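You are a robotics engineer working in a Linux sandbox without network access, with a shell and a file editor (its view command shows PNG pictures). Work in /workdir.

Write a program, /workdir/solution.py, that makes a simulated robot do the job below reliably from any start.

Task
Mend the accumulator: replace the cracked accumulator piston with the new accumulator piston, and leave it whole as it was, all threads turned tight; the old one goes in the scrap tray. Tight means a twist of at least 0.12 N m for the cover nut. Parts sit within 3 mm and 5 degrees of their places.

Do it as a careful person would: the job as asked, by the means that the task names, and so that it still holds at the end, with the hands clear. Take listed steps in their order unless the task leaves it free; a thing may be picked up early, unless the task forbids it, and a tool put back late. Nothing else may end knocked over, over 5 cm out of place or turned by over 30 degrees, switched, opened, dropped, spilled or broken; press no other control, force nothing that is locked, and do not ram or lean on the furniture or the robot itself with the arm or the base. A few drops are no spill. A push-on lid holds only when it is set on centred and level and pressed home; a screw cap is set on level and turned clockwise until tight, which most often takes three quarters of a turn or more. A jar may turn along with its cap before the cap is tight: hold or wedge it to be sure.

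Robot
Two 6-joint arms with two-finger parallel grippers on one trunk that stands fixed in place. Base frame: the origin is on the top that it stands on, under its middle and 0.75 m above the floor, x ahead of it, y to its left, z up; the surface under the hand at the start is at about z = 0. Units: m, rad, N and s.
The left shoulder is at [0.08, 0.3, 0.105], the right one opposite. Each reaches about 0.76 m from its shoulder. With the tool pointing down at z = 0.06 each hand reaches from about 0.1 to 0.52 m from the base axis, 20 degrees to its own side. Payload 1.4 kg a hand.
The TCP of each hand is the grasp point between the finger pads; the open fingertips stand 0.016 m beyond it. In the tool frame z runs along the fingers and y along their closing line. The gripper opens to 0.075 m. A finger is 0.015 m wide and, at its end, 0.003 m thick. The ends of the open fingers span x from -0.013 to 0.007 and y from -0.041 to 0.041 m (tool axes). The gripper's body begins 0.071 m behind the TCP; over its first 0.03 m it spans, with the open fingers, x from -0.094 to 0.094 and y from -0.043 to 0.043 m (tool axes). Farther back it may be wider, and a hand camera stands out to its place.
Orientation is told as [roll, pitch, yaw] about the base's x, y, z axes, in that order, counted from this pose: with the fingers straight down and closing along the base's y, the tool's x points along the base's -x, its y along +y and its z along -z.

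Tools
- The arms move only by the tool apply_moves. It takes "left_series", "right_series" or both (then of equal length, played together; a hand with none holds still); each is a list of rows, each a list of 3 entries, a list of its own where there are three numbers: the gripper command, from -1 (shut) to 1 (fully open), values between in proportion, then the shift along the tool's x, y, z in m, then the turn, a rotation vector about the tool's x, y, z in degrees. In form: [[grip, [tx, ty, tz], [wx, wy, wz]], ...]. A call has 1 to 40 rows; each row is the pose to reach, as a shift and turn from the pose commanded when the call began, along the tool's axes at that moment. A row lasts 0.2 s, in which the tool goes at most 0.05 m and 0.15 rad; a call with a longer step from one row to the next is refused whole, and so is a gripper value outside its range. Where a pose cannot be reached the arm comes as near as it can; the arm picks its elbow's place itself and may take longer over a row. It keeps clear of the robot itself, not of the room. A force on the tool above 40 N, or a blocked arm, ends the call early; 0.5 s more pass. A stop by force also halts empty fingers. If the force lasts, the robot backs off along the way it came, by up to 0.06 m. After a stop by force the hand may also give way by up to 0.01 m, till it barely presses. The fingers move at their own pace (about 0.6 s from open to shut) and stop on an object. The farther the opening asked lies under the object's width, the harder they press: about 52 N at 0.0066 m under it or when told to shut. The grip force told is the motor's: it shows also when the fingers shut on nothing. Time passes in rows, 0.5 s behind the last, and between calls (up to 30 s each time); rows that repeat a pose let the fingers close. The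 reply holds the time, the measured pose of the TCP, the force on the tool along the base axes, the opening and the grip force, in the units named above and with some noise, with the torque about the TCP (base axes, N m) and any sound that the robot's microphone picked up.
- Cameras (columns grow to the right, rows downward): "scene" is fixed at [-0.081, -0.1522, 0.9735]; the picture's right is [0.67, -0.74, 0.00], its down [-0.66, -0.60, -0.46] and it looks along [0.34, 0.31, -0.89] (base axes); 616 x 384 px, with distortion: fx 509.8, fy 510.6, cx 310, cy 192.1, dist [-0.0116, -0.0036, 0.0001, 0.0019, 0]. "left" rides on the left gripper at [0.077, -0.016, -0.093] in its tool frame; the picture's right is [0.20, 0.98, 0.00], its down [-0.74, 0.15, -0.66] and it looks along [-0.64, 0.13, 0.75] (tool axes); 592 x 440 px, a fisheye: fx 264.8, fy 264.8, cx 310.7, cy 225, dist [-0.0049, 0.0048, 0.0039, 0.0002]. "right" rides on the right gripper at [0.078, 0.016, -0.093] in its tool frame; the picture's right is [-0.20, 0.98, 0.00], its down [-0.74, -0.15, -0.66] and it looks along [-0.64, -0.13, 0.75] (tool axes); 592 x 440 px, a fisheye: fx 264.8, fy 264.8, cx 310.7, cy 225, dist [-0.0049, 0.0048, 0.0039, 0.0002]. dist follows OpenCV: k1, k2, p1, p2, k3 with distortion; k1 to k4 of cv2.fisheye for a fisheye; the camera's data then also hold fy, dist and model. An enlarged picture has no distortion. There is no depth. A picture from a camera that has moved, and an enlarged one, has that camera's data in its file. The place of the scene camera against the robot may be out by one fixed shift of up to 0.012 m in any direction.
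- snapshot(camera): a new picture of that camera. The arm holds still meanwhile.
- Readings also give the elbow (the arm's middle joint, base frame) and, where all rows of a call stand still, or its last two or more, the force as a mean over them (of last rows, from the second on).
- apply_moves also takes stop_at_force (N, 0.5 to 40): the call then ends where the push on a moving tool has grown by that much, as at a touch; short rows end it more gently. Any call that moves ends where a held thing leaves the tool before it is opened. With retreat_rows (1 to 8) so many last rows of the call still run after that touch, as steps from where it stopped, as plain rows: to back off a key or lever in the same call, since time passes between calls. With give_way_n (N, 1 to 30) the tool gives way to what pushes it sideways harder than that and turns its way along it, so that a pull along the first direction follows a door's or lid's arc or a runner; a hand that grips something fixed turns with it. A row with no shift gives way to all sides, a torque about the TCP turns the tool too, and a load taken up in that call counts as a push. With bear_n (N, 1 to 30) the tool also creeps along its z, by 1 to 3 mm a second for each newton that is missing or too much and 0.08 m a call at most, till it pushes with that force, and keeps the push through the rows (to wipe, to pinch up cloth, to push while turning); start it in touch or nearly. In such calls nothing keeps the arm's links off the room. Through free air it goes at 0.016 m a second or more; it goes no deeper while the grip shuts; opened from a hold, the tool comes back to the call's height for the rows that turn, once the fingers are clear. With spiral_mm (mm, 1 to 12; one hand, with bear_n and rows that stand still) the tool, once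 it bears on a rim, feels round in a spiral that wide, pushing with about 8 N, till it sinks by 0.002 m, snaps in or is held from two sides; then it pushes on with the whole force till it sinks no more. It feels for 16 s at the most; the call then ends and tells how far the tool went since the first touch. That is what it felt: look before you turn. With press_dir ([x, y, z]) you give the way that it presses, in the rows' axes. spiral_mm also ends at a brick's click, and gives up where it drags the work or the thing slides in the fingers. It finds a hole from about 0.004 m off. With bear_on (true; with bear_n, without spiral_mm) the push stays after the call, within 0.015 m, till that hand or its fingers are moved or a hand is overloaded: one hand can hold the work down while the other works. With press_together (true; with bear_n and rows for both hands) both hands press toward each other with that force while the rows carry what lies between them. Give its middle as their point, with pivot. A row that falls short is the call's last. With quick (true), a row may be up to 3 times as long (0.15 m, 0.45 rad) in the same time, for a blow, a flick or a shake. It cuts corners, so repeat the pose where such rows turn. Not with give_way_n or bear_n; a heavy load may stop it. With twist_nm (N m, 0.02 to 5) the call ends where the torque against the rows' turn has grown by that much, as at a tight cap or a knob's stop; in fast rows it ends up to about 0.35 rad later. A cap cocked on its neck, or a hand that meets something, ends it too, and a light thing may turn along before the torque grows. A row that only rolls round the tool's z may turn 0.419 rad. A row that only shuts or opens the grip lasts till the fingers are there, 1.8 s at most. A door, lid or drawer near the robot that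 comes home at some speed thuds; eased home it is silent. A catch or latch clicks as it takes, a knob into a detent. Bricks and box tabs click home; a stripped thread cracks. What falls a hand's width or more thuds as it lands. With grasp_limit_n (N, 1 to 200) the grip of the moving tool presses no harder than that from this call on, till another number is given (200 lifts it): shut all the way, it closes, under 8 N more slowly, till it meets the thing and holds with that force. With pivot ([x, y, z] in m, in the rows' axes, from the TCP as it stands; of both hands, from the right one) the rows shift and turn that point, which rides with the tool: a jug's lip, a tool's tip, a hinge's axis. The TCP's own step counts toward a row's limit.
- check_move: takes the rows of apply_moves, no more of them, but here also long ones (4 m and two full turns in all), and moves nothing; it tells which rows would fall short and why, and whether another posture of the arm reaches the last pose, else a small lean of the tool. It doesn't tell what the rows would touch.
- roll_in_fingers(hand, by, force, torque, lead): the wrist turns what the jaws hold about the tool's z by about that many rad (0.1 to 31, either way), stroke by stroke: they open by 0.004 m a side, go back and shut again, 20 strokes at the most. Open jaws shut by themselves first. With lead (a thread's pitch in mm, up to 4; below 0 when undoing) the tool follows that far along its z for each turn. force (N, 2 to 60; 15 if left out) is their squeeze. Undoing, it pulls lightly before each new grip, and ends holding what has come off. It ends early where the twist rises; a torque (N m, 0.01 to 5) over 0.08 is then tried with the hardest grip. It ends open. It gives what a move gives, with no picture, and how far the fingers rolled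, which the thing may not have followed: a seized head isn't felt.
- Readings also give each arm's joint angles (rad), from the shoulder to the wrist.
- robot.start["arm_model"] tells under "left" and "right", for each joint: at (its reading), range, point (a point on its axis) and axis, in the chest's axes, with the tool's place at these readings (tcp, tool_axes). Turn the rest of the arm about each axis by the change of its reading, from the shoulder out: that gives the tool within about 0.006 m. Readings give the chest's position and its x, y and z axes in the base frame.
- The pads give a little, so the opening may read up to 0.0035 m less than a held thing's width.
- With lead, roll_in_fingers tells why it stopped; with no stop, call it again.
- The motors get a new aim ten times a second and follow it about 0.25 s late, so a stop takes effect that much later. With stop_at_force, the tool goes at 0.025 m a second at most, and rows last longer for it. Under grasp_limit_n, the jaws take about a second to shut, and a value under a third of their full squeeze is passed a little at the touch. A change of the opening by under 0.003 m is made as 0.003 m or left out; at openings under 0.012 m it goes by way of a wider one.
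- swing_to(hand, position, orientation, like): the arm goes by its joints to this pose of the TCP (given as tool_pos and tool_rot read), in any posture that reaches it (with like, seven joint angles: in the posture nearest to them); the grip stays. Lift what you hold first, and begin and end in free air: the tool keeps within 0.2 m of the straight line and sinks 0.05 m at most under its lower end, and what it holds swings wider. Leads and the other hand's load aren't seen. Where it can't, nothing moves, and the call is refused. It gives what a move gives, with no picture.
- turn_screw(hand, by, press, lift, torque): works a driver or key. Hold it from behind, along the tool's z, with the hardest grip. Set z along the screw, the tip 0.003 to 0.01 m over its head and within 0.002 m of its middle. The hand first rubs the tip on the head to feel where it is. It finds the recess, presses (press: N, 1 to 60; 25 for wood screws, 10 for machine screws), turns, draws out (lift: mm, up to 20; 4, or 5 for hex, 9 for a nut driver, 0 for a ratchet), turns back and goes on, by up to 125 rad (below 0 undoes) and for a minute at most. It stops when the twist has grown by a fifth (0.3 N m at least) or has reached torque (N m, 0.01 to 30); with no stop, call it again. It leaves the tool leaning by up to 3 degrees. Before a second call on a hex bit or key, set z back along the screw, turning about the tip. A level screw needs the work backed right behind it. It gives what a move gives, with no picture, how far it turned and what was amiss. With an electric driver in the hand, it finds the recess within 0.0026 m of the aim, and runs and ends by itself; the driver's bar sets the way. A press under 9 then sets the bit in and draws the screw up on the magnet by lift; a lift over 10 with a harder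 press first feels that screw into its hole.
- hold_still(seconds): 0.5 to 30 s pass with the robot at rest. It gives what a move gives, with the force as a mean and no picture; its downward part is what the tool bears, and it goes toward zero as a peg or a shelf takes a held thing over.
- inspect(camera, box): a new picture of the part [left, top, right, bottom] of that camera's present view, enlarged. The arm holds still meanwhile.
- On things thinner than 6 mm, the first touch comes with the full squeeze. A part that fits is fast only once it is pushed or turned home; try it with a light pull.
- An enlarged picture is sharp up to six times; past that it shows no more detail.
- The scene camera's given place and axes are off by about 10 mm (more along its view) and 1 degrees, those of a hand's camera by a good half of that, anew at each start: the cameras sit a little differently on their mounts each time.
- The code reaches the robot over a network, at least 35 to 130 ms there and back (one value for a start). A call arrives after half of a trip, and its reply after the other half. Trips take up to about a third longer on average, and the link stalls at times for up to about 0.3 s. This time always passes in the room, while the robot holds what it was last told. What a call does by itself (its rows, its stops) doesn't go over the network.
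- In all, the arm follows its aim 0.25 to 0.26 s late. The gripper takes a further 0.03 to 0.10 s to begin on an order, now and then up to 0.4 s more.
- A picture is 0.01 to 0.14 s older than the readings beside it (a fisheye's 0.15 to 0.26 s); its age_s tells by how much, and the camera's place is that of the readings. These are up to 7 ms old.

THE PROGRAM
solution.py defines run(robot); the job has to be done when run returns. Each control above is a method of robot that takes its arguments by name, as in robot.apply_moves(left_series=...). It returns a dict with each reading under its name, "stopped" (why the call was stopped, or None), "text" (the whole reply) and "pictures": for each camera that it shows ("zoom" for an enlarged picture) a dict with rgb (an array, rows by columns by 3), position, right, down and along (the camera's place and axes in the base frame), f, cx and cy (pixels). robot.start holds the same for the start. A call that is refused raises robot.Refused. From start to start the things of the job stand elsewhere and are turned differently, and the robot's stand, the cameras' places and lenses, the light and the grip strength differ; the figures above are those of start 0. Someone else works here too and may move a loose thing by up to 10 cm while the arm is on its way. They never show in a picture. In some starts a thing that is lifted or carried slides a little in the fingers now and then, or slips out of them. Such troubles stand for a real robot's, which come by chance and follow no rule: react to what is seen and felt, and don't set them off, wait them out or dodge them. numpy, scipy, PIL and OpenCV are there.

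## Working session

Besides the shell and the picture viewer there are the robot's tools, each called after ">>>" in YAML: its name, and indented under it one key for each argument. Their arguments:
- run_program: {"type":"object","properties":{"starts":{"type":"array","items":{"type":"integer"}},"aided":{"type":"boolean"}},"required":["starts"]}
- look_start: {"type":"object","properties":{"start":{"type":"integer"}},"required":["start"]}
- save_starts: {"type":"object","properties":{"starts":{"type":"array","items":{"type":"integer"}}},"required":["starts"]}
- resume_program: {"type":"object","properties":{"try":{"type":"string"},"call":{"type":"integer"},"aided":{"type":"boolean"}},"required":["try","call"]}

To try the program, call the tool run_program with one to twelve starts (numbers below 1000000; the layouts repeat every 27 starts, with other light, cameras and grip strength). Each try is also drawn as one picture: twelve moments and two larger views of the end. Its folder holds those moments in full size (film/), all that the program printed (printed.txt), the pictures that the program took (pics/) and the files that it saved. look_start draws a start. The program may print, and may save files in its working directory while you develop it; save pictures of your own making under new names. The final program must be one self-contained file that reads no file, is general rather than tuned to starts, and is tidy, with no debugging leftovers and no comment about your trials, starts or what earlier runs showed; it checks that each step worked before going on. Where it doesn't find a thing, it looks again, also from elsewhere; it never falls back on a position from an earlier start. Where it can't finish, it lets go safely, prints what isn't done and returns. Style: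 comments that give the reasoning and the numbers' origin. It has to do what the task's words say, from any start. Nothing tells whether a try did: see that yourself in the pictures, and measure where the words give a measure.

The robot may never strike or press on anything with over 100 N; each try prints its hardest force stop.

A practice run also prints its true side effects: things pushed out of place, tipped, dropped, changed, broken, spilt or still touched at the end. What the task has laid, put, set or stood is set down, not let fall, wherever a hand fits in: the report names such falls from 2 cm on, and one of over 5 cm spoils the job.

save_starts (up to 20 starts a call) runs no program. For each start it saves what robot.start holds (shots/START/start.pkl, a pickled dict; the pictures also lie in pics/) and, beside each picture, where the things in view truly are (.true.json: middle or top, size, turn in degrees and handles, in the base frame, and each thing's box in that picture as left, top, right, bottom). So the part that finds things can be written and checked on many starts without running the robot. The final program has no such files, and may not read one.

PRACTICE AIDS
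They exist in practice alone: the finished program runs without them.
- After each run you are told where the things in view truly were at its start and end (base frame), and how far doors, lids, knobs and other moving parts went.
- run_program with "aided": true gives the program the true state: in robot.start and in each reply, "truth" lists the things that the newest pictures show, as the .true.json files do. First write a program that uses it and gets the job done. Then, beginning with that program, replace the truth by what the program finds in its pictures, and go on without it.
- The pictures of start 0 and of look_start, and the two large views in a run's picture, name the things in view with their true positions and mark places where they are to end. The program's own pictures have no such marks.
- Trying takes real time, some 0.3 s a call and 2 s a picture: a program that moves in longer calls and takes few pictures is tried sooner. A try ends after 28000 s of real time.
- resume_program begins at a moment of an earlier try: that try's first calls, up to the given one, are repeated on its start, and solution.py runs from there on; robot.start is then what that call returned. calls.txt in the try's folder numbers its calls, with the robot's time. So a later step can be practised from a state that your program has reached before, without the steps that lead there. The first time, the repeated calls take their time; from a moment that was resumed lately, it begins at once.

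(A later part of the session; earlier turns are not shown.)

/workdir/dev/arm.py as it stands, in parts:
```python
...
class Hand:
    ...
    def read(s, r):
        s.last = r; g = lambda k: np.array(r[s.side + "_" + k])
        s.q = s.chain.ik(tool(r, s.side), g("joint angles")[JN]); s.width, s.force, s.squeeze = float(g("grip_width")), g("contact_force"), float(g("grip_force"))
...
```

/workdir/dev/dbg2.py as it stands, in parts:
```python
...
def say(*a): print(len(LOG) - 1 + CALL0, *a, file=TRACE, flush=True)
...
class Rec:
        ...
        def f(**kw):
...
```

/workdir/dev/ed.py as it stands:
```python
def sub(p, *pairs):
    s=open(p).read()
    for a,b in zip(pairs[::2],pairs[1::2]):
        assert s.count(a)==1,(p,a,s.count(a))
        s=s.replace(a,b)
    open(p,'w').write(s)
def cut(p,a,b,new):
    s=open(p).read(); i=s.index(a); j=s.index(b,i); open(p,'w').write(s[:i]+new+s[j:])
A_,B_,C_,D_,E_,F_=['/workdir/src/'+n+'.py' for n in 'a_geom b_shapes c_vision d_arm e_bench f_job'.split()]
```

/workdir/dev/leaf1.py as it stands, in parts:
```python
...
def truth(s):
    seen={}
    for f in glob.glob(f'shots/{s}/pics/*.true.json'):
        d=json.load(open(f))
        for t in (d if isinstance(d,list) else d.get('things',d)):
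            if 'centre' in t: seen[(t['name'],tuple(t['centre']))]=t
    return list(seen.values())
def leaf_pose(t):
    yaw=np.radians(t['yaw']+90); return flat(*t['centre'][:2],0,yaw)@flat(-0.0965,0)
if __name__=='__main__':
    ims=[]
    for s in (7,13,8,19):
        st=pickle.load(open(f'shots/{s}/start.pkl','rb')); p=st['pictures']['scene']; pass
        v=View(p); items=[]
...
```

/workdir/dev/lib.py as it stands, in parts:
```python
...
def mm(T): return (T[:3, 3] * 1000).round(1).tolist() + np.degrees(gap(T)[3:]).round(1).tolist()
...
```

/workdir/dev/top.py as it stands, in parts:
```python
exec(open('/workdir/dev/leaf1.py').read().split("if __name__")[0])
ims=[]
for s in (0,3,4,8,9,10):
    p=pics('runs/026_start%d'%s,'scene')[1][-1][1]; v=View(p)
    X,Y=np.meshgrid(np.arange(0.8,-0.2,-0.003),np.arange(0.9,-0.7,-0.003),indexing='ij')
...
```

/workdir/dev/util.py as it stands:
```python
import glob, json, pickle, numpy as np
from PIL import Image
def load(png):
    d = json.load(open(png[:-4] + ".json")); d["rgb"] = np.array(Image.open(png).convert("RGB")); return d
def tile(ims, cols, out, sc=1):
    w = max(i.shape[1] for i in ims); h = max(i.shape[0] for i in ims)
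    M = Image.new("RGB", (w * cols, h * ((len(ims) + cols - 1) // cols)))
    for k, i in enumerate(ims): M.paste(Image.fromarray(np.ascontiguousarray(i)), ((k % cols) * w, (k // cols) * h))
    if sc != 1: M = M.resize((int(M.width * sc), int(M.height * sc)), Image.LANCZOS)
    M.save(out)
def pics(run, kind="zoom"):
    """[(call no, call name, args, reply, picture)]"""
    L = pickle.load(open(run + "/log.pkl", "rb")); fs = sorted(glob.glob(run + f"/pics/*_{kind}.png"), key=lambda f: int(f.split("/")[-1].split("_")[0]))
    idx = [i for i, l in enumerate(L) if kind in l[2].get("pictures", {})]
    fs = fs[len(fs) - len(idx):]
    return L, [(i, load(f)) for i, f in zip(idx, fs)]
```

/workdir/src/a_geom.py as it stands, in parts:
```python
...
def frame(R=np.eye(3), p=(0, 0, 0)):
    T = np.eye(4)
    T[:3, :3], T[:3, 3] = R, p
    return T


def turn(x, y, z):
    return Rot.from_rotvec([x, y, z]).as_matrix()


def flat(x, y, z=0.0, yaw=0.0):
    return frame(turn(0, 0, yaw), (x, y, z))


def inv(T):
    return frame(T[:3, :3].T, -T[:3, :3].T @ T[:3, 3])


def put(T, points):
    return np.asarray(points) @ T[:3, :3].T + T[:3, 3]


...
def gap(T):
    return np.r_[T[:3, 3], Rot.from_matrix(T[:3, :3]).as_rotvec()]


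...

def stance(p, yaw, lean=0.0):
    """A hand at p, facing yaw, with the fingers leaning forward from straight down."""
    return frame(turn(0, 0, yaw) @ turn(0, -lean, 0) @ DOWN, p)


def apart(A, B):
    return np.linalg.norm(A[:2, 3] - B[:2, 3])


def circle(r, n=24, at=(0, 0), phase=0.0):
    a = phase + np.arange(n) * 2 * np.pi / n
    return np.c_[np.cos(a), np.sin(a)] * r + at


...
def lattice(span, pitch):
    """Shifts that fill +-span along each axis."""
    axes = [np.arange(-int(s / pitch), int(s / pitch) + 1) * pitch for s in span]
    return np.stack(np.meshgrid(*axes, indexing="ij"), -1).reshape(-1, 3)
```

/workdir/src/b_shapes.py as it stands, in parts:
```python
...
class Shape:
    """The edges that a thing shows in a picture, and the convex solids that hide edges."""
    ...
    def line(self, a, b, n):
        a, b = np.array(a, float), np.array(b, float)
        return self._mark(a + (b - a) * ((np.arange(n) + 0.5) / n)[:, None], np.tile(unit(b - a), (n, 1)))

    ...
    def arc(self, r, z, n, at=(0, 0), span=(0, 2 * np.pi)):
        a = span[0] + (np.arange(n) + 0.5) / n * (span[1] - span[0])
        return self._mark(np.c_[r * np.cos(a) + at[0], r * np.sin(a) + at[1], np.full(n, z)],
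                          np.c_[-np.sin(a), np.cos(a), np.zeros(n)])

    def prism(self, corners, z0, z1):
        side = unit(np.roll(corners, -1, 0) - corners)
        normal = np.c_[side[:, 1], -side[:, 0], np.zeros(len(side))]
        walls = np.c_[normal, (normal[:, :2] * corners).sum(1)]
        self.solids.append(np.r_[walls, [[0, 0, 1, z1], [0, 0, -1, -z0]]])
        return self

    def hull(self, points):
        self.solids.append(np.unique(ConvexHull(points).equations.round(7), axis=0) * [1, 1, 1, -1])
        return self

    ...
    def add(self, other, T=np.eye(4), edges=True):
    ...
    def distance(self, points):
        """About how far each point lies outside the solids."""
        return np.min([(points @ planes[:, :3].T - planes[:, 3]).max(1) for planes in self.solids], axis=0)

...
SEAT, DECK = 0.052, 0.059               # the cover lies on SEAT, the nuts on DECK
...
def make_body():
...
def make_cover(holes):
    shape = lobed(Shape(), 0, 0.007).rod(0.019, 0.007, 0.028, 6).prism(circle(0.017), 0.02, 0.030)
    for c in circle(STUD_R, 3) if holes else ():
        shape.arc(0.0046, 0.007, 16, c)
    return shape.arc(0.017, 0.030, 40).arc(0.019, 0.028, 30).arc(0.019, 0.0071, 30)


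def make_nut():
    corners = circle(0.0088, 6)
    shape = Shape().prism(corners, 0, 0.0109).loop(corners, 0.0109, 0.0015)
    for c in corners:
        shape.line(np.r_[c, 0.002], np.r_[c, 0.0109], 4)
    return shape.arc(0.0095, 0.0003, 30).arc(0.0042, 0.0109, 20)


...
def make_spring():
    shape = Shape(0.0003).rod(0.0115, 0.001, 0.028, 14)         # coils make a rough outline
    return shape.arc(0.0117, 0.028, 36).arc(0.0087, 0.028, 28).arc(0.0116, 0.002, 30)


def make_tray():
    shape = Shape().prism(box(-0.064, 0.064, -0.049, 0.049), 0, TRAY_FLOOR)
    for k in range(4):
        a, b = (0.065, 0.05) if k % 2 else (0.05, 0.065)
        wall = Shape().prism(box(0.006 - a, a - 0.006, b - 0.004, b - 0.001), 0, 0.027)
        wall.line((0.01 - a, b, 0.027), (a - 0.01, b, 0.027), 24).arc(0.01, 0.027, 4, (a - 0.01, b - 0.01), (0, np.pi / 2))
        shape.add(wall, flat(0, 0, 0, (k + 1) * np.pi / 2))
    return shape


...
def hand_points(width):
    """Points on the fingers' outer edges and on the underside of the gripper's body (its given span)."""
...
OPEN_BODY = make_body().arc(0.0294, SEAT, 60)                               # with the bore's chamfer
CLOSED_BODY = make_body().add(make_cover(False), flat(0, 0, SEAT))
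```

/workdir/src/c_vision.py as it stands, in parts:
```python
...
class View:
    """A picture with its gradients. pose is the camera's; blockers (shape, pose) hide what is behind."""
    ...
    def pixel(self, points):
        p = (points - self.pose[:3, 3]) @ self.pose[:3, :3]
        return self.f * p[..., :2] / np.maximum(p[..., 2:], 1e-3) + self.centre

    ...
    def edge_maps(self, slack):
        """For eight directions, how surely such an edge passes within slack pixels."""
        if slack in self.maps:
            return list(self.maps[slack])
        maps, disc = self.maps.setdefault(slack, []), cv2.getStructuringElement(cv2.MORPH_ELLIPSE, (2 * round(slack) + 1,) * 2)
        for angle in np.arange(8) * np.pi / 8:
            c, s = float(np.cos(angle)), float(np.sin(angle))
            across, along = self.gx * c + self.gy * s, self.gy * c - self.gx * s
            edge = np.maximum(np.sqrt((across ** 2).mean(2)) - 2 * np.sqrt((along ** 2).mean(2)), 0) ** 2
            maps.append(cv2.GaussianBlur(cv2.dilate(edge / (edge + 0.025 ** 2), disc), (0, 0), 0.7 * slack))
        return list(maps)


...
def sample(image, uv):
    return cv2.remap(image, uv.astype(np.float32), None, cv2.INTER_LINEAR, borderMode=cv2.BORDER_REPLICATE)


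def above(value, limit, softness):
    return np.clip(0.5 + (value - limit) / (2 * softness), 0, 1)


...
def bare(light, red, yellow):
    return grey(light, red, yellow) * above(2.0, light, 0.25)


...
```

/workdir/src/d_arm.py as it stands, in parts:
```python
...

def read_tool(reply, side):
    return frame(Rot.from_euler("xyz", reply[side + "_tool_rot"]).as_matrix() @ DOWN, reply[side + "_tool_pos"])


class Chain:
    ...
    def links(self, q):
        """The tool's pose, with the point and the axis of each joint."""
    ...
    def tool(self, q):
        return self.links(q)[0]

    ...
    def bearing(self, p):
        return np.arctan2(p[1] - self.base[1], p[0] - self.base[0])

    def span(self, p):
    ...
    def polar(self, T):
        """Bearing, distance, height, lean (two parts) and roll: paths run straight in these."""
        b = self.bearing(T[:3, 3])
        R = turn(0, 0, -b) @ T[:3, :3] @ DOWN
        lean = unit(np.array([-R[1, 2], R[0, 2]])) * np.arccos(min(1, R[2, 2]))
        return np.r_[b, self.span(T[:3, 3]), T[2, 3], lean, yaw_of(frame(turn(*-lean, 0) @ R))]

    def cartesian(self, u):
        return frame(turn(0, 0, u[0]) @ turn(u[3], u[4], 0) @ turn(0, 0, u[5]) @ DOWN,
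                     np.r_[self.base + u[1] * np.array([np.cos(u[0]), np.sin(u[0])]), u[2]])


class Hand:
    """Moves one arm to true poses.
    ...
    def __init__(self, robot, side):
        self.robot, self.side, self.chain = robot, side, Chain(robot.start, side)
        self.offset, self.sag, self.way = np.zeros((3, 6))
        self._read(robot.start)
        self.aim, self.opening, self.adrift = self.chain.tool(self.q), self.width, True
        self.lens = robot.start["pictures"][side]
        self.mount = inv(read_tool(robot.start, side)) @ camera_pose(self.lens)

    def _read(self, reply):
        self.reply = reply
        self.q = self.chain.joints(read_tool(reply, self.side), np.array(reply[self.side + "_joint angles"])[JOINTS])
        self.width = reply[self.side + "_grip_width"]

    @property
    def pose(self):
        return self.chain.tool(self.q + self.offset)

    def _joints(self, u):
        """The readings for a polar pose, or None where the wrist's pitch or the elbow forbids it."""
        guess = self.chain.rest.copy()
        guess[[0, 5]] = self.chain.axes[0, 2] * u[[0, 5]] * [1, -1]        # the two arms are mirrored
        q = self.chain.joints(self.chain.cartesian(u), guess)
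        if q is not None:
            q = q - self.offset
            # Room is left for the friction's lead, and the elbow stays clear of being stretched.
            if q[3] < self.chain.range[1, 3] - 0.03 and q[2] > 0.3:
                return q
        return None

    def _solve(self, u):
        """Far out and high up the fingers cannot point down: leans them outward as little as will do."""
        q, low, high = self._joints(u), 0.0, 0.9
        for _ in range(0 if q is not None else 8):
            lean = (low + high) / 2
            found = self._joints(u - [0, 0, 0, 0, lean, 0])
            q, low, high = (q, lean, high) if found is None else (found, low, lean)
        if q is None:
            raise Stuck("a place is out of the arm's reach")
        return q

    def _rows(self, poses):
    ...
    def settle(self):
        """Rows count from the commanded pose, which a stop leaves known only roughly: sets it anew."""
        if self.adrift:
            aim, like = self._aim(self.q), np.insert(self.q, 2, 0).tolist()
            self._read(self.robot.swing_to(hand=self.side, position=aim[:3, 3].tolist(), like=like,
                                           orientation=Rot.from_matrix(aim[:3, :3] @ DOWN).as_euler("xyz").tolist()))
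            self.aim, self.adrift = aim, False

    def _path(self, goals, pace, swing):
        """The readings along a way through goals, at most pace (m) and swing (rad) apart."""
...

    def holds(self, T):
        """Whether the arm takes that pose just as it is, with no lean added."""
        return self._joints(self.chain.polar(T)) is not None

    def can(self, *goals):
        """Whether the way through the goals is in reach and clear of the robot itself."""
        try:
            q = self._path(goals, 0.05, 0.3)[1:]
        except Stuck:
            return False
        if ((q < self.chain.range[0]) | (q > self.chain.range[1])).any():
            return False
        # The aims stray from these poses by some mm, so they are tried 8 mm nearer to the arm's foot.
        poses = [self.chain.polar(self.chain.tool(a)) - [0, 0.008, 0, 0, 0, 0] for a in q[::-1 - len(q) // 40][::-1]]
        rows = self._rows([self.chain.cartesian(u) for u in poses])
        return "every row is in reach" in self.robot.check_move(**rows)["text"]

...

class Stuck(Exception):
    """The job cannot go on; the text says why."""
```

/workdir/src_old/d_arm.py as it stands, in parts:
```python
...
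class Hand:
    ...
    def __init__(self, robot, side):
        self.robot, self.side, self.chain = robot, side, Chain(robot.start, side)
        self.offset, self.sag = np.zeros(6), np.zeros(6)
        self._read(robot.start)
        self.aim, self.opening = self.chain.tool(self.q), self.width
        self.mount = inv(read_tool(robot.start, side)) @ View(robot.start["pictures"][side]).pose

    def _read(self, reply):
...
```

View /workdir/v/a.png

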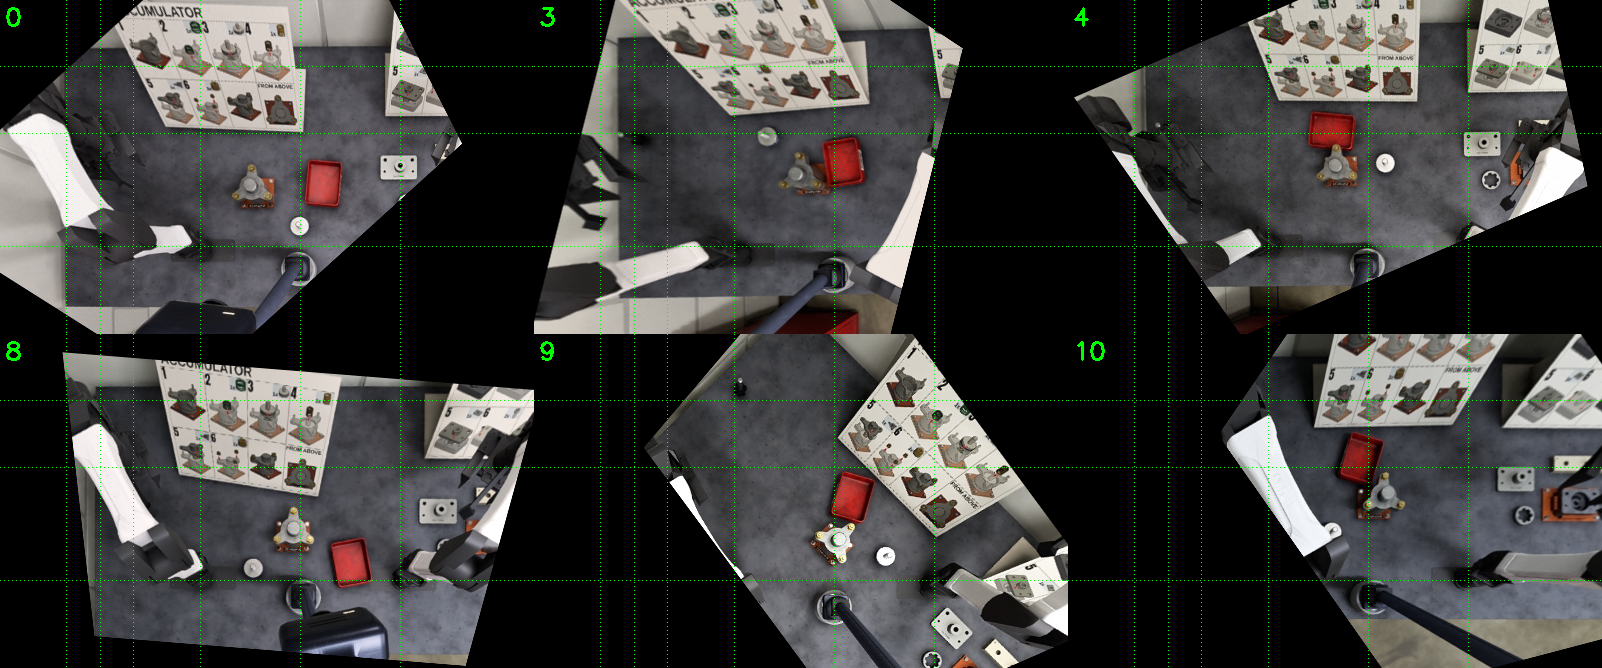

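```bash
cd /workdir; cat > dev/leaf3.py <<'E'
exec(open('/workdir/dev/leaf1.py').read().split("if __name__")[0])
import time
SLOPE=0.577
def find_leaflets(view):
    colours = view.colours()
    paper, table = (np.pad(mask, 1, constant_values=0.5) for mask in (above(colours[0], 1.8, 0.3), bare(*colours)))
    grid, found = lattice((0.5, 0.85, 0), 0.005).reshape(201, -1, 3), []
    for yaw in np.arange(-1.3, 1.3, 0.03):
        feet = put(flat(0.35, 0, 0, yaw), grid)

        def mean(mask, x, y, z, cells):
            return cv2.blur(sample(mask, view.pixel(feet + turn(0, 0, yaw) @ (x, y, z)) + 1), (cells, 1))

        ends = sum(mean(paper, 0.006, y, 0.01, 3) - mean(paper, 0, 1.1 * y, 0, 3) for y in (-0.2, 0.2)) / 2
        prints = 1 - mean(paper, 0.07 * SLOPE, 0, 0.07, 81)
        score = mean(paper, 0.006, 0, 0.01, 81) * mean(table, -0.008, 0, 0, 81) * above(prints, 0.15, 0.1) * (0.6 + 0.4 * ends)
        for _ in range(3):
            i, j = np.unravel_index(score.argmax(), score.shape)
            found.append((score[i, j], flat(*feet[i, j, :2], 0, yaw)))
            score[np.linalg.norm(feet - feet[i, j], axis=2) < 0.3] = 0
    poses = []
    for score, T in sorted(found, key=lambda f: -f[0]):
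        if score > 0.2 and all(apart(T, P) > 0.3 for s, P in poses):
            poses.append((score, T))
    return poses
cases=[(s,pics('runs/026_start%d'%s,'scene')[1][-1][1]) for s in range(12)]+[(s,pickle.load(open(f'shots/{s}/start.pkl','rb'))['pictures']['scene']) for s in range(12,27)]
for s,p in cases:
    t0=time.time(); v=View(p); T=[leaf_pose(t) for t in truth(s) if t['name']=='leaflet']
    out=[]
    for r,F in find_leaflets(v)[:4]:
        d=min((gap(inv(X)@F) for X in T),key=lambda g:np.linalg.norm(g[:2]))
        out.append('%.2f (%4.0f %4.0f %3.0f)'%(r,d[0]*1000,d[1]*1000,np.degrees(d[5])))
    print(s,*out,'%.1f'%(time.time()-t0),flush=True)
E
timeout 550 python3 dev/leaf3.py
```

```text
0 0.94 ( -17   -2  -0) 0.66 ( 161  298 -60) 0.54 (-365  545  29) 0.53 ( 390   90   1) 2.5
1 0.96 (  -2   -1   1) 0.87 (  11    1   3) 0.51 ( 187  267 -71) 0.37 ( 199  747  -4) 2.6
2 0.93 (  12  -26   1) 0.88 (   4  -22   1) 0.54 ( 198 -297  70) 0.39 ( 278  331  10) 2.7
3 1.00 ( -27  -15   2) 0.67 ( 130  329 -48) 0.56 (-504  416  17) 0.44 ( 221 -267  -4) 3.3
4 0.96 (  -2    5   0) 0.61 (   9  183  -2) 0.53 ( 182  293 -67) 0.51 (  81  613  26) 2.5
5 0.82 (   7   -4   1) 0.61 ( 120  -26   3) 0.59 ( 212  272 -73) 0.37 (-183 -132 -25) 3.2
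6 1.00 (   3  -10   1) 0.59 ( 187  266 -68) 0.46 (   5  224  -1) 0.36 ( 285  709 -45) 2.6
7 0.96 (  10   -3  -0) 0.74 ( 206 -234  82) 0.71 (   8  -17   1) 0.49 (-148  294 -52) 3.2
8 1.00 (  12  -10   2) 0.49 ( 358 -282  12) 0.42 ( 257  420  -0) 0.35 (  -1   -8  -2) 2.5
9 0.92 ( -21   -1  -0) 0.54 ( 183 -266  75) 0.52 ( -53  618  93) 0.47 ( 356  482  -0) 3.2
10 0.97 (   8   -1   2) 0.96 (  -0   13   1) 0.74 ( 182  265  58) 0.43 ( 488   66  58) 2.5
11 1.00 (  12  -15  -0) 0.60 (  18  -12   1) 0.57 ( 216  252 -78) 0.33 (-304  471  10) 3.1
12 0.99 (  -7  -11   0) 0.54 ( 197 -270  74) 0.46 ( 101  416  69) 0.41 (-450  175  54) 2.5
13 0.74 (  18 -174   2) 0.68 (-583  212  18) 0.54 (-278  443 -27) 0.39 ( 198  264  73) 3.3
14 0.99 (  16   29  -0) 0.50 ( -89  856 -21) 0.48 ( 205  318 -66) 0.40 (-278  491 -38) 2.6
15 1.00 (  -6    4  -1) 0.61 ( 398  340  -1) 0.49 ( -12   -8   1) 0.47 (  -3  314  -1) 3.3
16 0.54 (   6   12   1) 0.54 ( 199 -250  74) 0.45 ( 262  235  14) 0.43 (  -3    5   0) 2.3
17 0.87 (   0    0   1) 0.48 (   3    3  -1) 0.38 ( 236  311  -3) 0.37 (-108  356  71) 3.1
18 1.00 ( -16   14   0) 0.62 ( -15  219  -1) 0.46 ( 168  302 -65) 0.42 (-214  467 -43) 2.4
19 1.00 (   5   -9   1) 0.50 (  -2  301   1) 0.40 ( 345  281 -76) 0.38 (  80  115 -19) 3.2
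20 0.66 (  14   -7  -1) 0.59 (-677  459  27) 0.40 ( 215  272 -37) 0.39 (-301  369 -42) 2.4
21 0.96 (  23   11   2) 0.53 (  40 -271   3) 0.53 ( 222 -251  74) 0.49 (-130   32  11) 3.4
22 0.96 (  10   -5  -0) 0.53 ( 200  262 -70) 0.41 ( -29   76 -74) 0.38 (-260  467 -45) 2.7
23 0.73 (   9    6   0) 0.43 (  41 -254  18) 0.42 ( 350  -45  -9) 0.40 ( 226  237  41) 3.3
24 0.96 (  -2    5   2) 0.48 ( 183  273 -70) 0.44 (-266   77  60) 0.39 ( 227 -279   4) 2.4
25 0.79 (   5  -14  -3) 0.40 ( 285  607 -13) 0.37 (  13  -24   6) 0.36 ( 271 -288  18) 3.0
26 0.85 (  -3   18   1) 0.49 ( -99  764 -21) 0.45 ( 377  285   1) 0.42 (-237  414 -43) 2.3
```

```bash
cd /workdir; cat > dev/leaf4.py <<'E'
exec(open('/workdir/dev/leaf1.py').read().split("if __name__")[0])
LEAF=Shape().hull([(x,y,z) for y in (-.21,.21) for x,z in ((0,0),(0.153,0.265),(0.193,0))])
class R: pass
for s in range(27):
    r=R(); r.start=pickle.load(open(f'shots/{s}/start.pkl','rb'))
    leaves=[leaf_pose(t) for t in truth(s) if t['name']=='leaflet']
    if s==9: leaves.append(leaf_pose(dict(centre=[-0.004,-0.66],yaw=-135)))
    out=[]
    for side in ('left','right'):
        h=Hand(r,side); ch=h.chain; u=ch.polar(h.pose); z=max(0.2,u[2]); o=side[0]+str(u[:3].round(2))
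        for bb in (0.5,1.0):
            q=h._path([ch.cartesian(np.r_[b,rr,z,0,0,roll]) for b,rr,roll in ((u[0],u[1],u[5]),(u[0],0.2,0),(bb*np.sign(ch.base[1]),0.2,0))],0.02,0.2)
            o+=' %d'%(1000*min(LEAF.distance(put(inv(L)@ch.tool(a),hand_points(0.075))).min() for L in leaves for a in q))
        out.append(o)
    if s in (9,) or any(int(x)<40 for o in out for x in o.split()[-2:]): print(s,out)
h=Hand(r,'left'); ch=h.chain
print(ch.range)
for z in (0.114,0.2,0.25,0.3):
  for sp in (0.2,0.25):
    q=h._solve(np.r_[0,sp,z,0,0,0]); print(z,sp,q.round(2),'lean',ch.polar(ch.tool(q))[4].round(2),'elbow',ch.links(q)[1][2].round(3))
for sp in (0.16,0.2,0.25,0.3,0.35,0.4):
    row=[]
    for roll in np.radians([0,30,50,70,90,110]):
        ok=[]
        for lean in (-0.65,0.65):
            good=True
            for z in (0.02,0.06):
                T=stance(np.r_[ch.base+(sp,0),z],roll,lean); q=h._joints(ch.polar(T))
                good&= q is not None and ((q>ch.range[0]+0.03)&(q<ch.range[1]-0.02)).all()
            ok.append('+' if good else '.')
        row.append(''.join(ok))
    print(sp,row)
E
python3 dev/leaf4.py
```

```text
5 ['l[-0.02  0.25  0.13] 63 63', 'r[0.02 0.34 0.12] 30 30']
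7 ['l[-0.02  0.34  0.11] 27 27', 'r[0.02 0.34 0.12] 117 117']
8 ['l[-0.02  0.25  0.13] 55 55', 'r[0.02 0.34 0.12] 32 32']
9 ['l[-0.01  0.34  0.14] 277 277', 'r[0.23 0.25 0.29] 58 54']
18 ['l[-0.02  0.34  0.12] 37 37', 'r[0.01 0.34 0.12] 30 30']
19 ['l[-0.02  0.34  0.12] 22 22', 'r[0.02 0.34 0.12] 71 71']
23 ['l[-0.02  0.34  0.13] 20 20', 'r[0.01 0.34 0.12] 93 93']
25 ['l[-0.24  0.34  0.13] 25 25', 'r[0.02 0.34 0.12] 30 30']
[[-2.5831 -1.5359  0.0349 -1.5359  0.0349 -2.0595]
 [ 3.0194  2.0595  3.0543  1.5359  3.1067  2.0595]]
0.114 0.2 [ 0.   -0.11  1.97  1.28  1.57  0.  ] lean -0.0 elbow [0.052 0.3   0.368]
0.114 0.25 [0.   0.08 1.78 1.28 1.57 0.  ] lean -0.0 elbow [0.102 0.3   0.368]
0.2 0.2 [ 0.   -0.19  1.68  1.51  1.57  0.  ] lean -0.15 elbow [0.029 0.3   0.364]
0.2 0.25 [0.   0.01 1.5  1.51 1.57 0.  ] lean -0.13 elbow [0.082 0.3   0.369]
0.25 0.2 [ 0.   -0.32  1.57  1.51  1.57  0.  ] lean -0.38 elbow [-0.003  0.3    0.356]
0.25 0.25 [ 0.   -0.11  1.4   1.51  1.57  0.  ] lean -0.34 elbow [0.052 0.3   0.368]
0.3 0.2 [ 0.   -0.39  1.43  1.5   1.57  0.  ] lean -0.59 elbow [-0.019  0.3    0.35 ]
0.3 0.25 [ 0.   -0.18  1.28  1.5   1.57  0.  ] lean -0.53 elbow [0.034 0.3   0.365]
0.16 ['++', '++', '++', '++', '+.', '+.']
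0.2 ['.+', '++', '++', '++', '++', '+.']
0.25 ['.+', '.+', '++', '++', '++', '+.']
0.3 ['.+', '.+', '.+', '++', '++', '+.']
0.35 ['.+', '.+', '.+', '.+', '++', '+.']
0.4 ['.+', '.+', '.+', '.+', '++', '+.']
```

```bash
cd /workdir; cp -r src src_025; python3 - <<'E'
exec(open('/workdir/dev/ed.py').read())
# ---- geometry
sub(A_, '''def stance(p, yaw, lean=0.0):''','''def azimuth(v):
    return np.arctan2(v[1], v[0])


def stance(p, yaw, lean=0.0):''')
# ---- shapes
sub(B_, '''    @property
    def radius(self):
        return np.linalg.norm(self.points[:, :2], axis=1).max()
''','''    @property
    def radius(self):
        return np.linalg.norm(self.points[:, :2], axis=1).max()

    def tipped(self, tilt, spin=0.0):
        """Its pose when it is tipped toward x and lies on z = 0, with its middle over the origin."""
        R = turn(0, tilt, 0) @ turn(0, 0, spin)
        return frame(R, np.r_[-(R @ self.middle)[:2], -(self.points @ R[2]).min()])
''',
'''    return shape.arc(0.0095, 0.0003, 30).arc(0.0042, 0.0109, 20)
''','''    shape.prism(circle(0.009), 0.0005, 0.0013).arc(0.0095, 0.0003, 30)     # the flange
    return shape.arc(0.0042, 0.0109, 20).arc(0.0044, 0, 20)
''',
'''    return shape.arc(0.0117, 0.028, 36).arc(0.0087, 0.028, 28).arc(0.0116, 0.002, 30)
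''','''    return shape.arc(0.0117, 0.028, 36).arc(0.0087, 0.028, 28).arc(0.0116, 0.002, 30).arc(0.0087, 0.001, 28)
''',
'''        wall.line((0.01 - a, b, 0.027), (a - 0.01, b, 0.027), 24).arc(0.01, 0.027, 4, (a - 0.01, b - 0.01), (0, np.pi / 2))
''','''        wall.line((0.01 - a, b, 0.027), (a - 0.01, b, 0.027), 24)
        wall.arc(0.01, 0.027, 4, (a - 0.01, b - 0.01), (0, np.pi / 2))
''',
'''CLOSED_BODY = make_body().add(make_cover(False), flat(0, 0, SEAT))
''','''CLOSED_BODY = make_body().add(make_cover(False), flat(0, 0, SEAT))
# A leaflet is a board 0.42 m wide that leans back by 30 degrees from its foot, where its origin is.
# This solid is about 1 cm larger, for the scene camera's error.
LEAFLET = Shape().hull([(x, y, z) for x, z in ((-0.01, 0), (0.15, 0.277), (0.2, 0)) for y in (-0.22, 0.22)])
''')
# ---- vision
sub(C_, '''        maps, disc = self.maps.setdefault(slack, []), cv2.getStructuringElement(cv2.MORPH_ELLIPSE, (2 * round(slack) + 1,) * 2)
''','''        maps = self.maps.setdefault(slack, [])
        disc = cv2.getStructuringElement(cv2.MORPH_ELLIPSE, (2 * round(slack) + 1,) * 2)
''')
open(C_,'a').write('''

def find_leaflets(view):
    """The poses of up to two leaflets in a scene picture.

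    A foot is a line of blank paper that ends on both sides, with bare table before it and prints
    above. It scores 0.75 or more when in full view; walls and white arm links stay under 0.6.
    """
    colours = view.colours()
    paper, table = (np.pad(mask, 1, constant_values=0.5) for mask in (above(colours[0], 1.8, 0.3), bare(*colours)))
    grid, found = lattice((0.5, 0.85, 0), 0.005).reshape(201, -1, 3), []

    def along(mask, T, point, cells=81):
        """A mask's mean along a line through that point of the board, for each place of the foot."""
        return cv2.blur(sample(mask, view.pixel(put(T, grid + point)) + 1), (cells, 1))

    def best(T):
        ends = sum(along(paper, T, (0.006, y, 0.01), 3) - along(paper, T, (0, 1.1 * y, 0), 3) for y in (-0.2, 0.2))
        prints = above(0.85, along(paper, T, (0.04, 0, 0.07)), 0.1)
        score = along(paper, T, (0.006, 0, 0.01)) * along(table, T, (-0.008, 0, 0)) * prints * (0.6 + 0.2 * ends)
        return score.max(), T @ frame(p=grid.reshape(-1, 3)[score.argmax()])

    for _ in range(2):
        score, T = max((best(flat(0.35, 0, 0, yaw)) for yaw in np.arange(-1.3, 1.3, 0.03)), key=lambda b: b[0])
        say("scene leaflet %.2f" % score, mm(T))  #D
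        if score < 0.6:
            break
        found.append(T)
        face = view.pixel(put(T, [(-0.02, -0.23, 0), (-0.02, 0.23, 0), (0.17, 0.23, 0.28), (0.17, -0.23, 0.28)]))
        cv2.fillConvexPoly(paper, face.astype(np.int32), 0)
    return found
''')
# ---- arm
sub(D_, '''        self.aim, self.opening, self.adrift = self.chain.tool(self.q), self.width, True
''','''        self.aim, self.opening = self.chain.tool(self.q), self.width
        self.adrift, self.ready = True, False       # see settle(); ready once camera and offsets are measured
''',
'''        return np.arctan2(p[1] - self.base[1], p[0] - self.base[0])
''','''        return azimuth(p[:2] - self.base)
''',
'''            raise Stuck("a place is out of the arm's reach")
''','''            raise Beyond("a place is out of the arm's reach")
''',
'''    def holds(self, T):
        """Whether the arm takes that pose just as it is, with no lean added."""
        return self._joints(self.chain.polar(T)) is not None
''','''    def holds(self, T, lean=0.0):
        """Whether the arm takes that pose with no more than so much lean added."""
        return any(self._joints(self.chain.polar(T) - [0, 0, 0, 0, a, 0]) is not None for a in {0.0, lean})

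    def poses(self, *goals):
        """The poses that the hand passes on its way through the goals."""
        return [self.chain.tool(q + self.offset) for q in self._path(goals, 0.025, 0.2)]
''',
'''        except Stuck:
            return False
        if ((q <''','''        except Beyond:
            return False
        if ((q <''',
'''        # The aims stray from these poses by some mm, so they are tried 8 mm nearer to the arm's foot.
        poses = [self.chain.polar(self.chain.tool(a)) - [0, 0.008, 0, 0, 0, 0] for a in q[::-1 - len(q) // 40][::-1]]
        rows = self._rows([self.chain.cartesian(u) for u in poses])
''','''        # The aims stray from these poses by some mm. So the way is tried 8 mm nearer to the arm's
        # foot, and its end also about 1 cm farther out and to both sides.
        poses = [self.chain.cartesian(self.chain.polar(self.chain.tool(a)) - [0, 0.008, 0, 0, 0, 0])
                 for a in q[::-1 - len(q) // 37][::-1]]
        strays = [(0.025, 0, 0, 0, 0, 0), (-0.025, 0, 0, 0, 0, 0), (0, 0.04, -0.06, 0, 0, 0)]
        rows = self._rows(poses + [self.chain.tool(q[-1] + stray) for stray in strays])
''',
'''

class Stuck(Exception):
    """The job cannot go on; the text says why."""
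''','''''',
'''def read_tool(reply, side):''','''class Stuck(Exception):
    """The job cannot go on; the text says why."""


class Beyond(Stuck):
    """This arm cannot do a thing, but the other one might."""


def read_tool(reply, side):''')
E
python3 - <<'E'
exec(open('/workdir/dev/lib.py').read())
class R: pass
r=R(); r.start=pickle.load(open('shots/8/start.pkl','rb')); h=Hand(r,'left'); ch=h.chain
for sp,z in ((0.15,0.04),(0.3,0.04),(0.44,0.05),(0.44,0.12)):
    q=h._solve(np.r_[0,sp,z,0,0,0]); print(sp,z,q.round(2),(ch.polar(ch.tool(q+(0,0.04,-0.06,0,0,0)))-ch.polar(ch.tool(q))).round(4))
E
```

```text
0.15 0.04 [ 0.   -0.25  2.38  1.01  1.57  0.  ] [-0.      0.0167  0.0064 -0.     -0.02    0.    ]
0.3 0.04 [0.   0.32 1.79 1.03 1.57 0.  ] [-0.      0.0162  0.0005 -0.     -0.02    0.    ]
0.44 0.05 [0.   0.94 0.75 1.45 1.57 0.  ] [-0.      0.0102 -0.0045 -0.     -0.02    0.    ]
0.44 0.12 [0.   0.8  0.7  1.5  1.57 0.  ] [-0.      0.0105 -0.0031 -0.     -0.02    0.    ]
```

```bash
cd /workdir; ls; wc -l src/*.py src_025/*.py; cat mk3.sh; cat dev/ed.py
```

```text
dev
kin.py
mk.sh
mk2.sh
mk3.sh
mont.py
pics
runs
shots
solution.py
src
src_025
src_old
start0
summ.py
v
    92 src/a_geom.py
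   215 src/b_shapes.py
   249 src/c_vision.py
   257 src/d_arm.py
   225 src/e_bench.py
   503 src/f_job.py
    88 src_025/a_geom.py
   205 src_025/b_shapes.py
   217 src_025/c_vision.py
   245 src_025/d_arm.py
   225 src_025/e_bench.py
   503 src_025/f_job.py
  3024 total
#!/bin/bash
# mk3.sh [exp.py] [run call]   development build
cd /workdir; { cat src/[a-z]_*.py dev/dbg2.py
if [ -n "$2" ]; then python3 -c "
import base64,zlib,sys,pickle
d=pickle.load(open('runs/$2/states.pkl','rb'))[$3]; print('# '+d[0]); print('import base64,zlib; CALL0 = $3; STATE = zlib.decompress(base64.b64decode(%r))'%base64.b64encode(zlib.compress(d[1])).decode())"; fi
if [ -n "$1" ]; then cat "$1"; fi; } > solution.py; python3 -c "import ast;ast.parse(open('solution.py').read())"; python3 -m pyflakes solution.py 2>/dev/null | head
def sub(p, *pairs):
    s=open(p).read()
    for a,b in zip(pairs[::2],pairs[1::2]):
        assert s.count(a)==1,(p,a,s.count(a))
        s=s.replace(a,b)
    open(p,'w').write(s)
def cut(p,a,b,new):
    s=open(p).read(); i=s.index(a); j=s.index(b,i); open(p,'w').write(s[:i]+new+s[j:])
A_,B_,C_,D_,E_,F_=['/workdir/src/'+n+'.py' for n in 'a_geom b_shapes c_vision d_arm e_bench f_job'.split()]
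```

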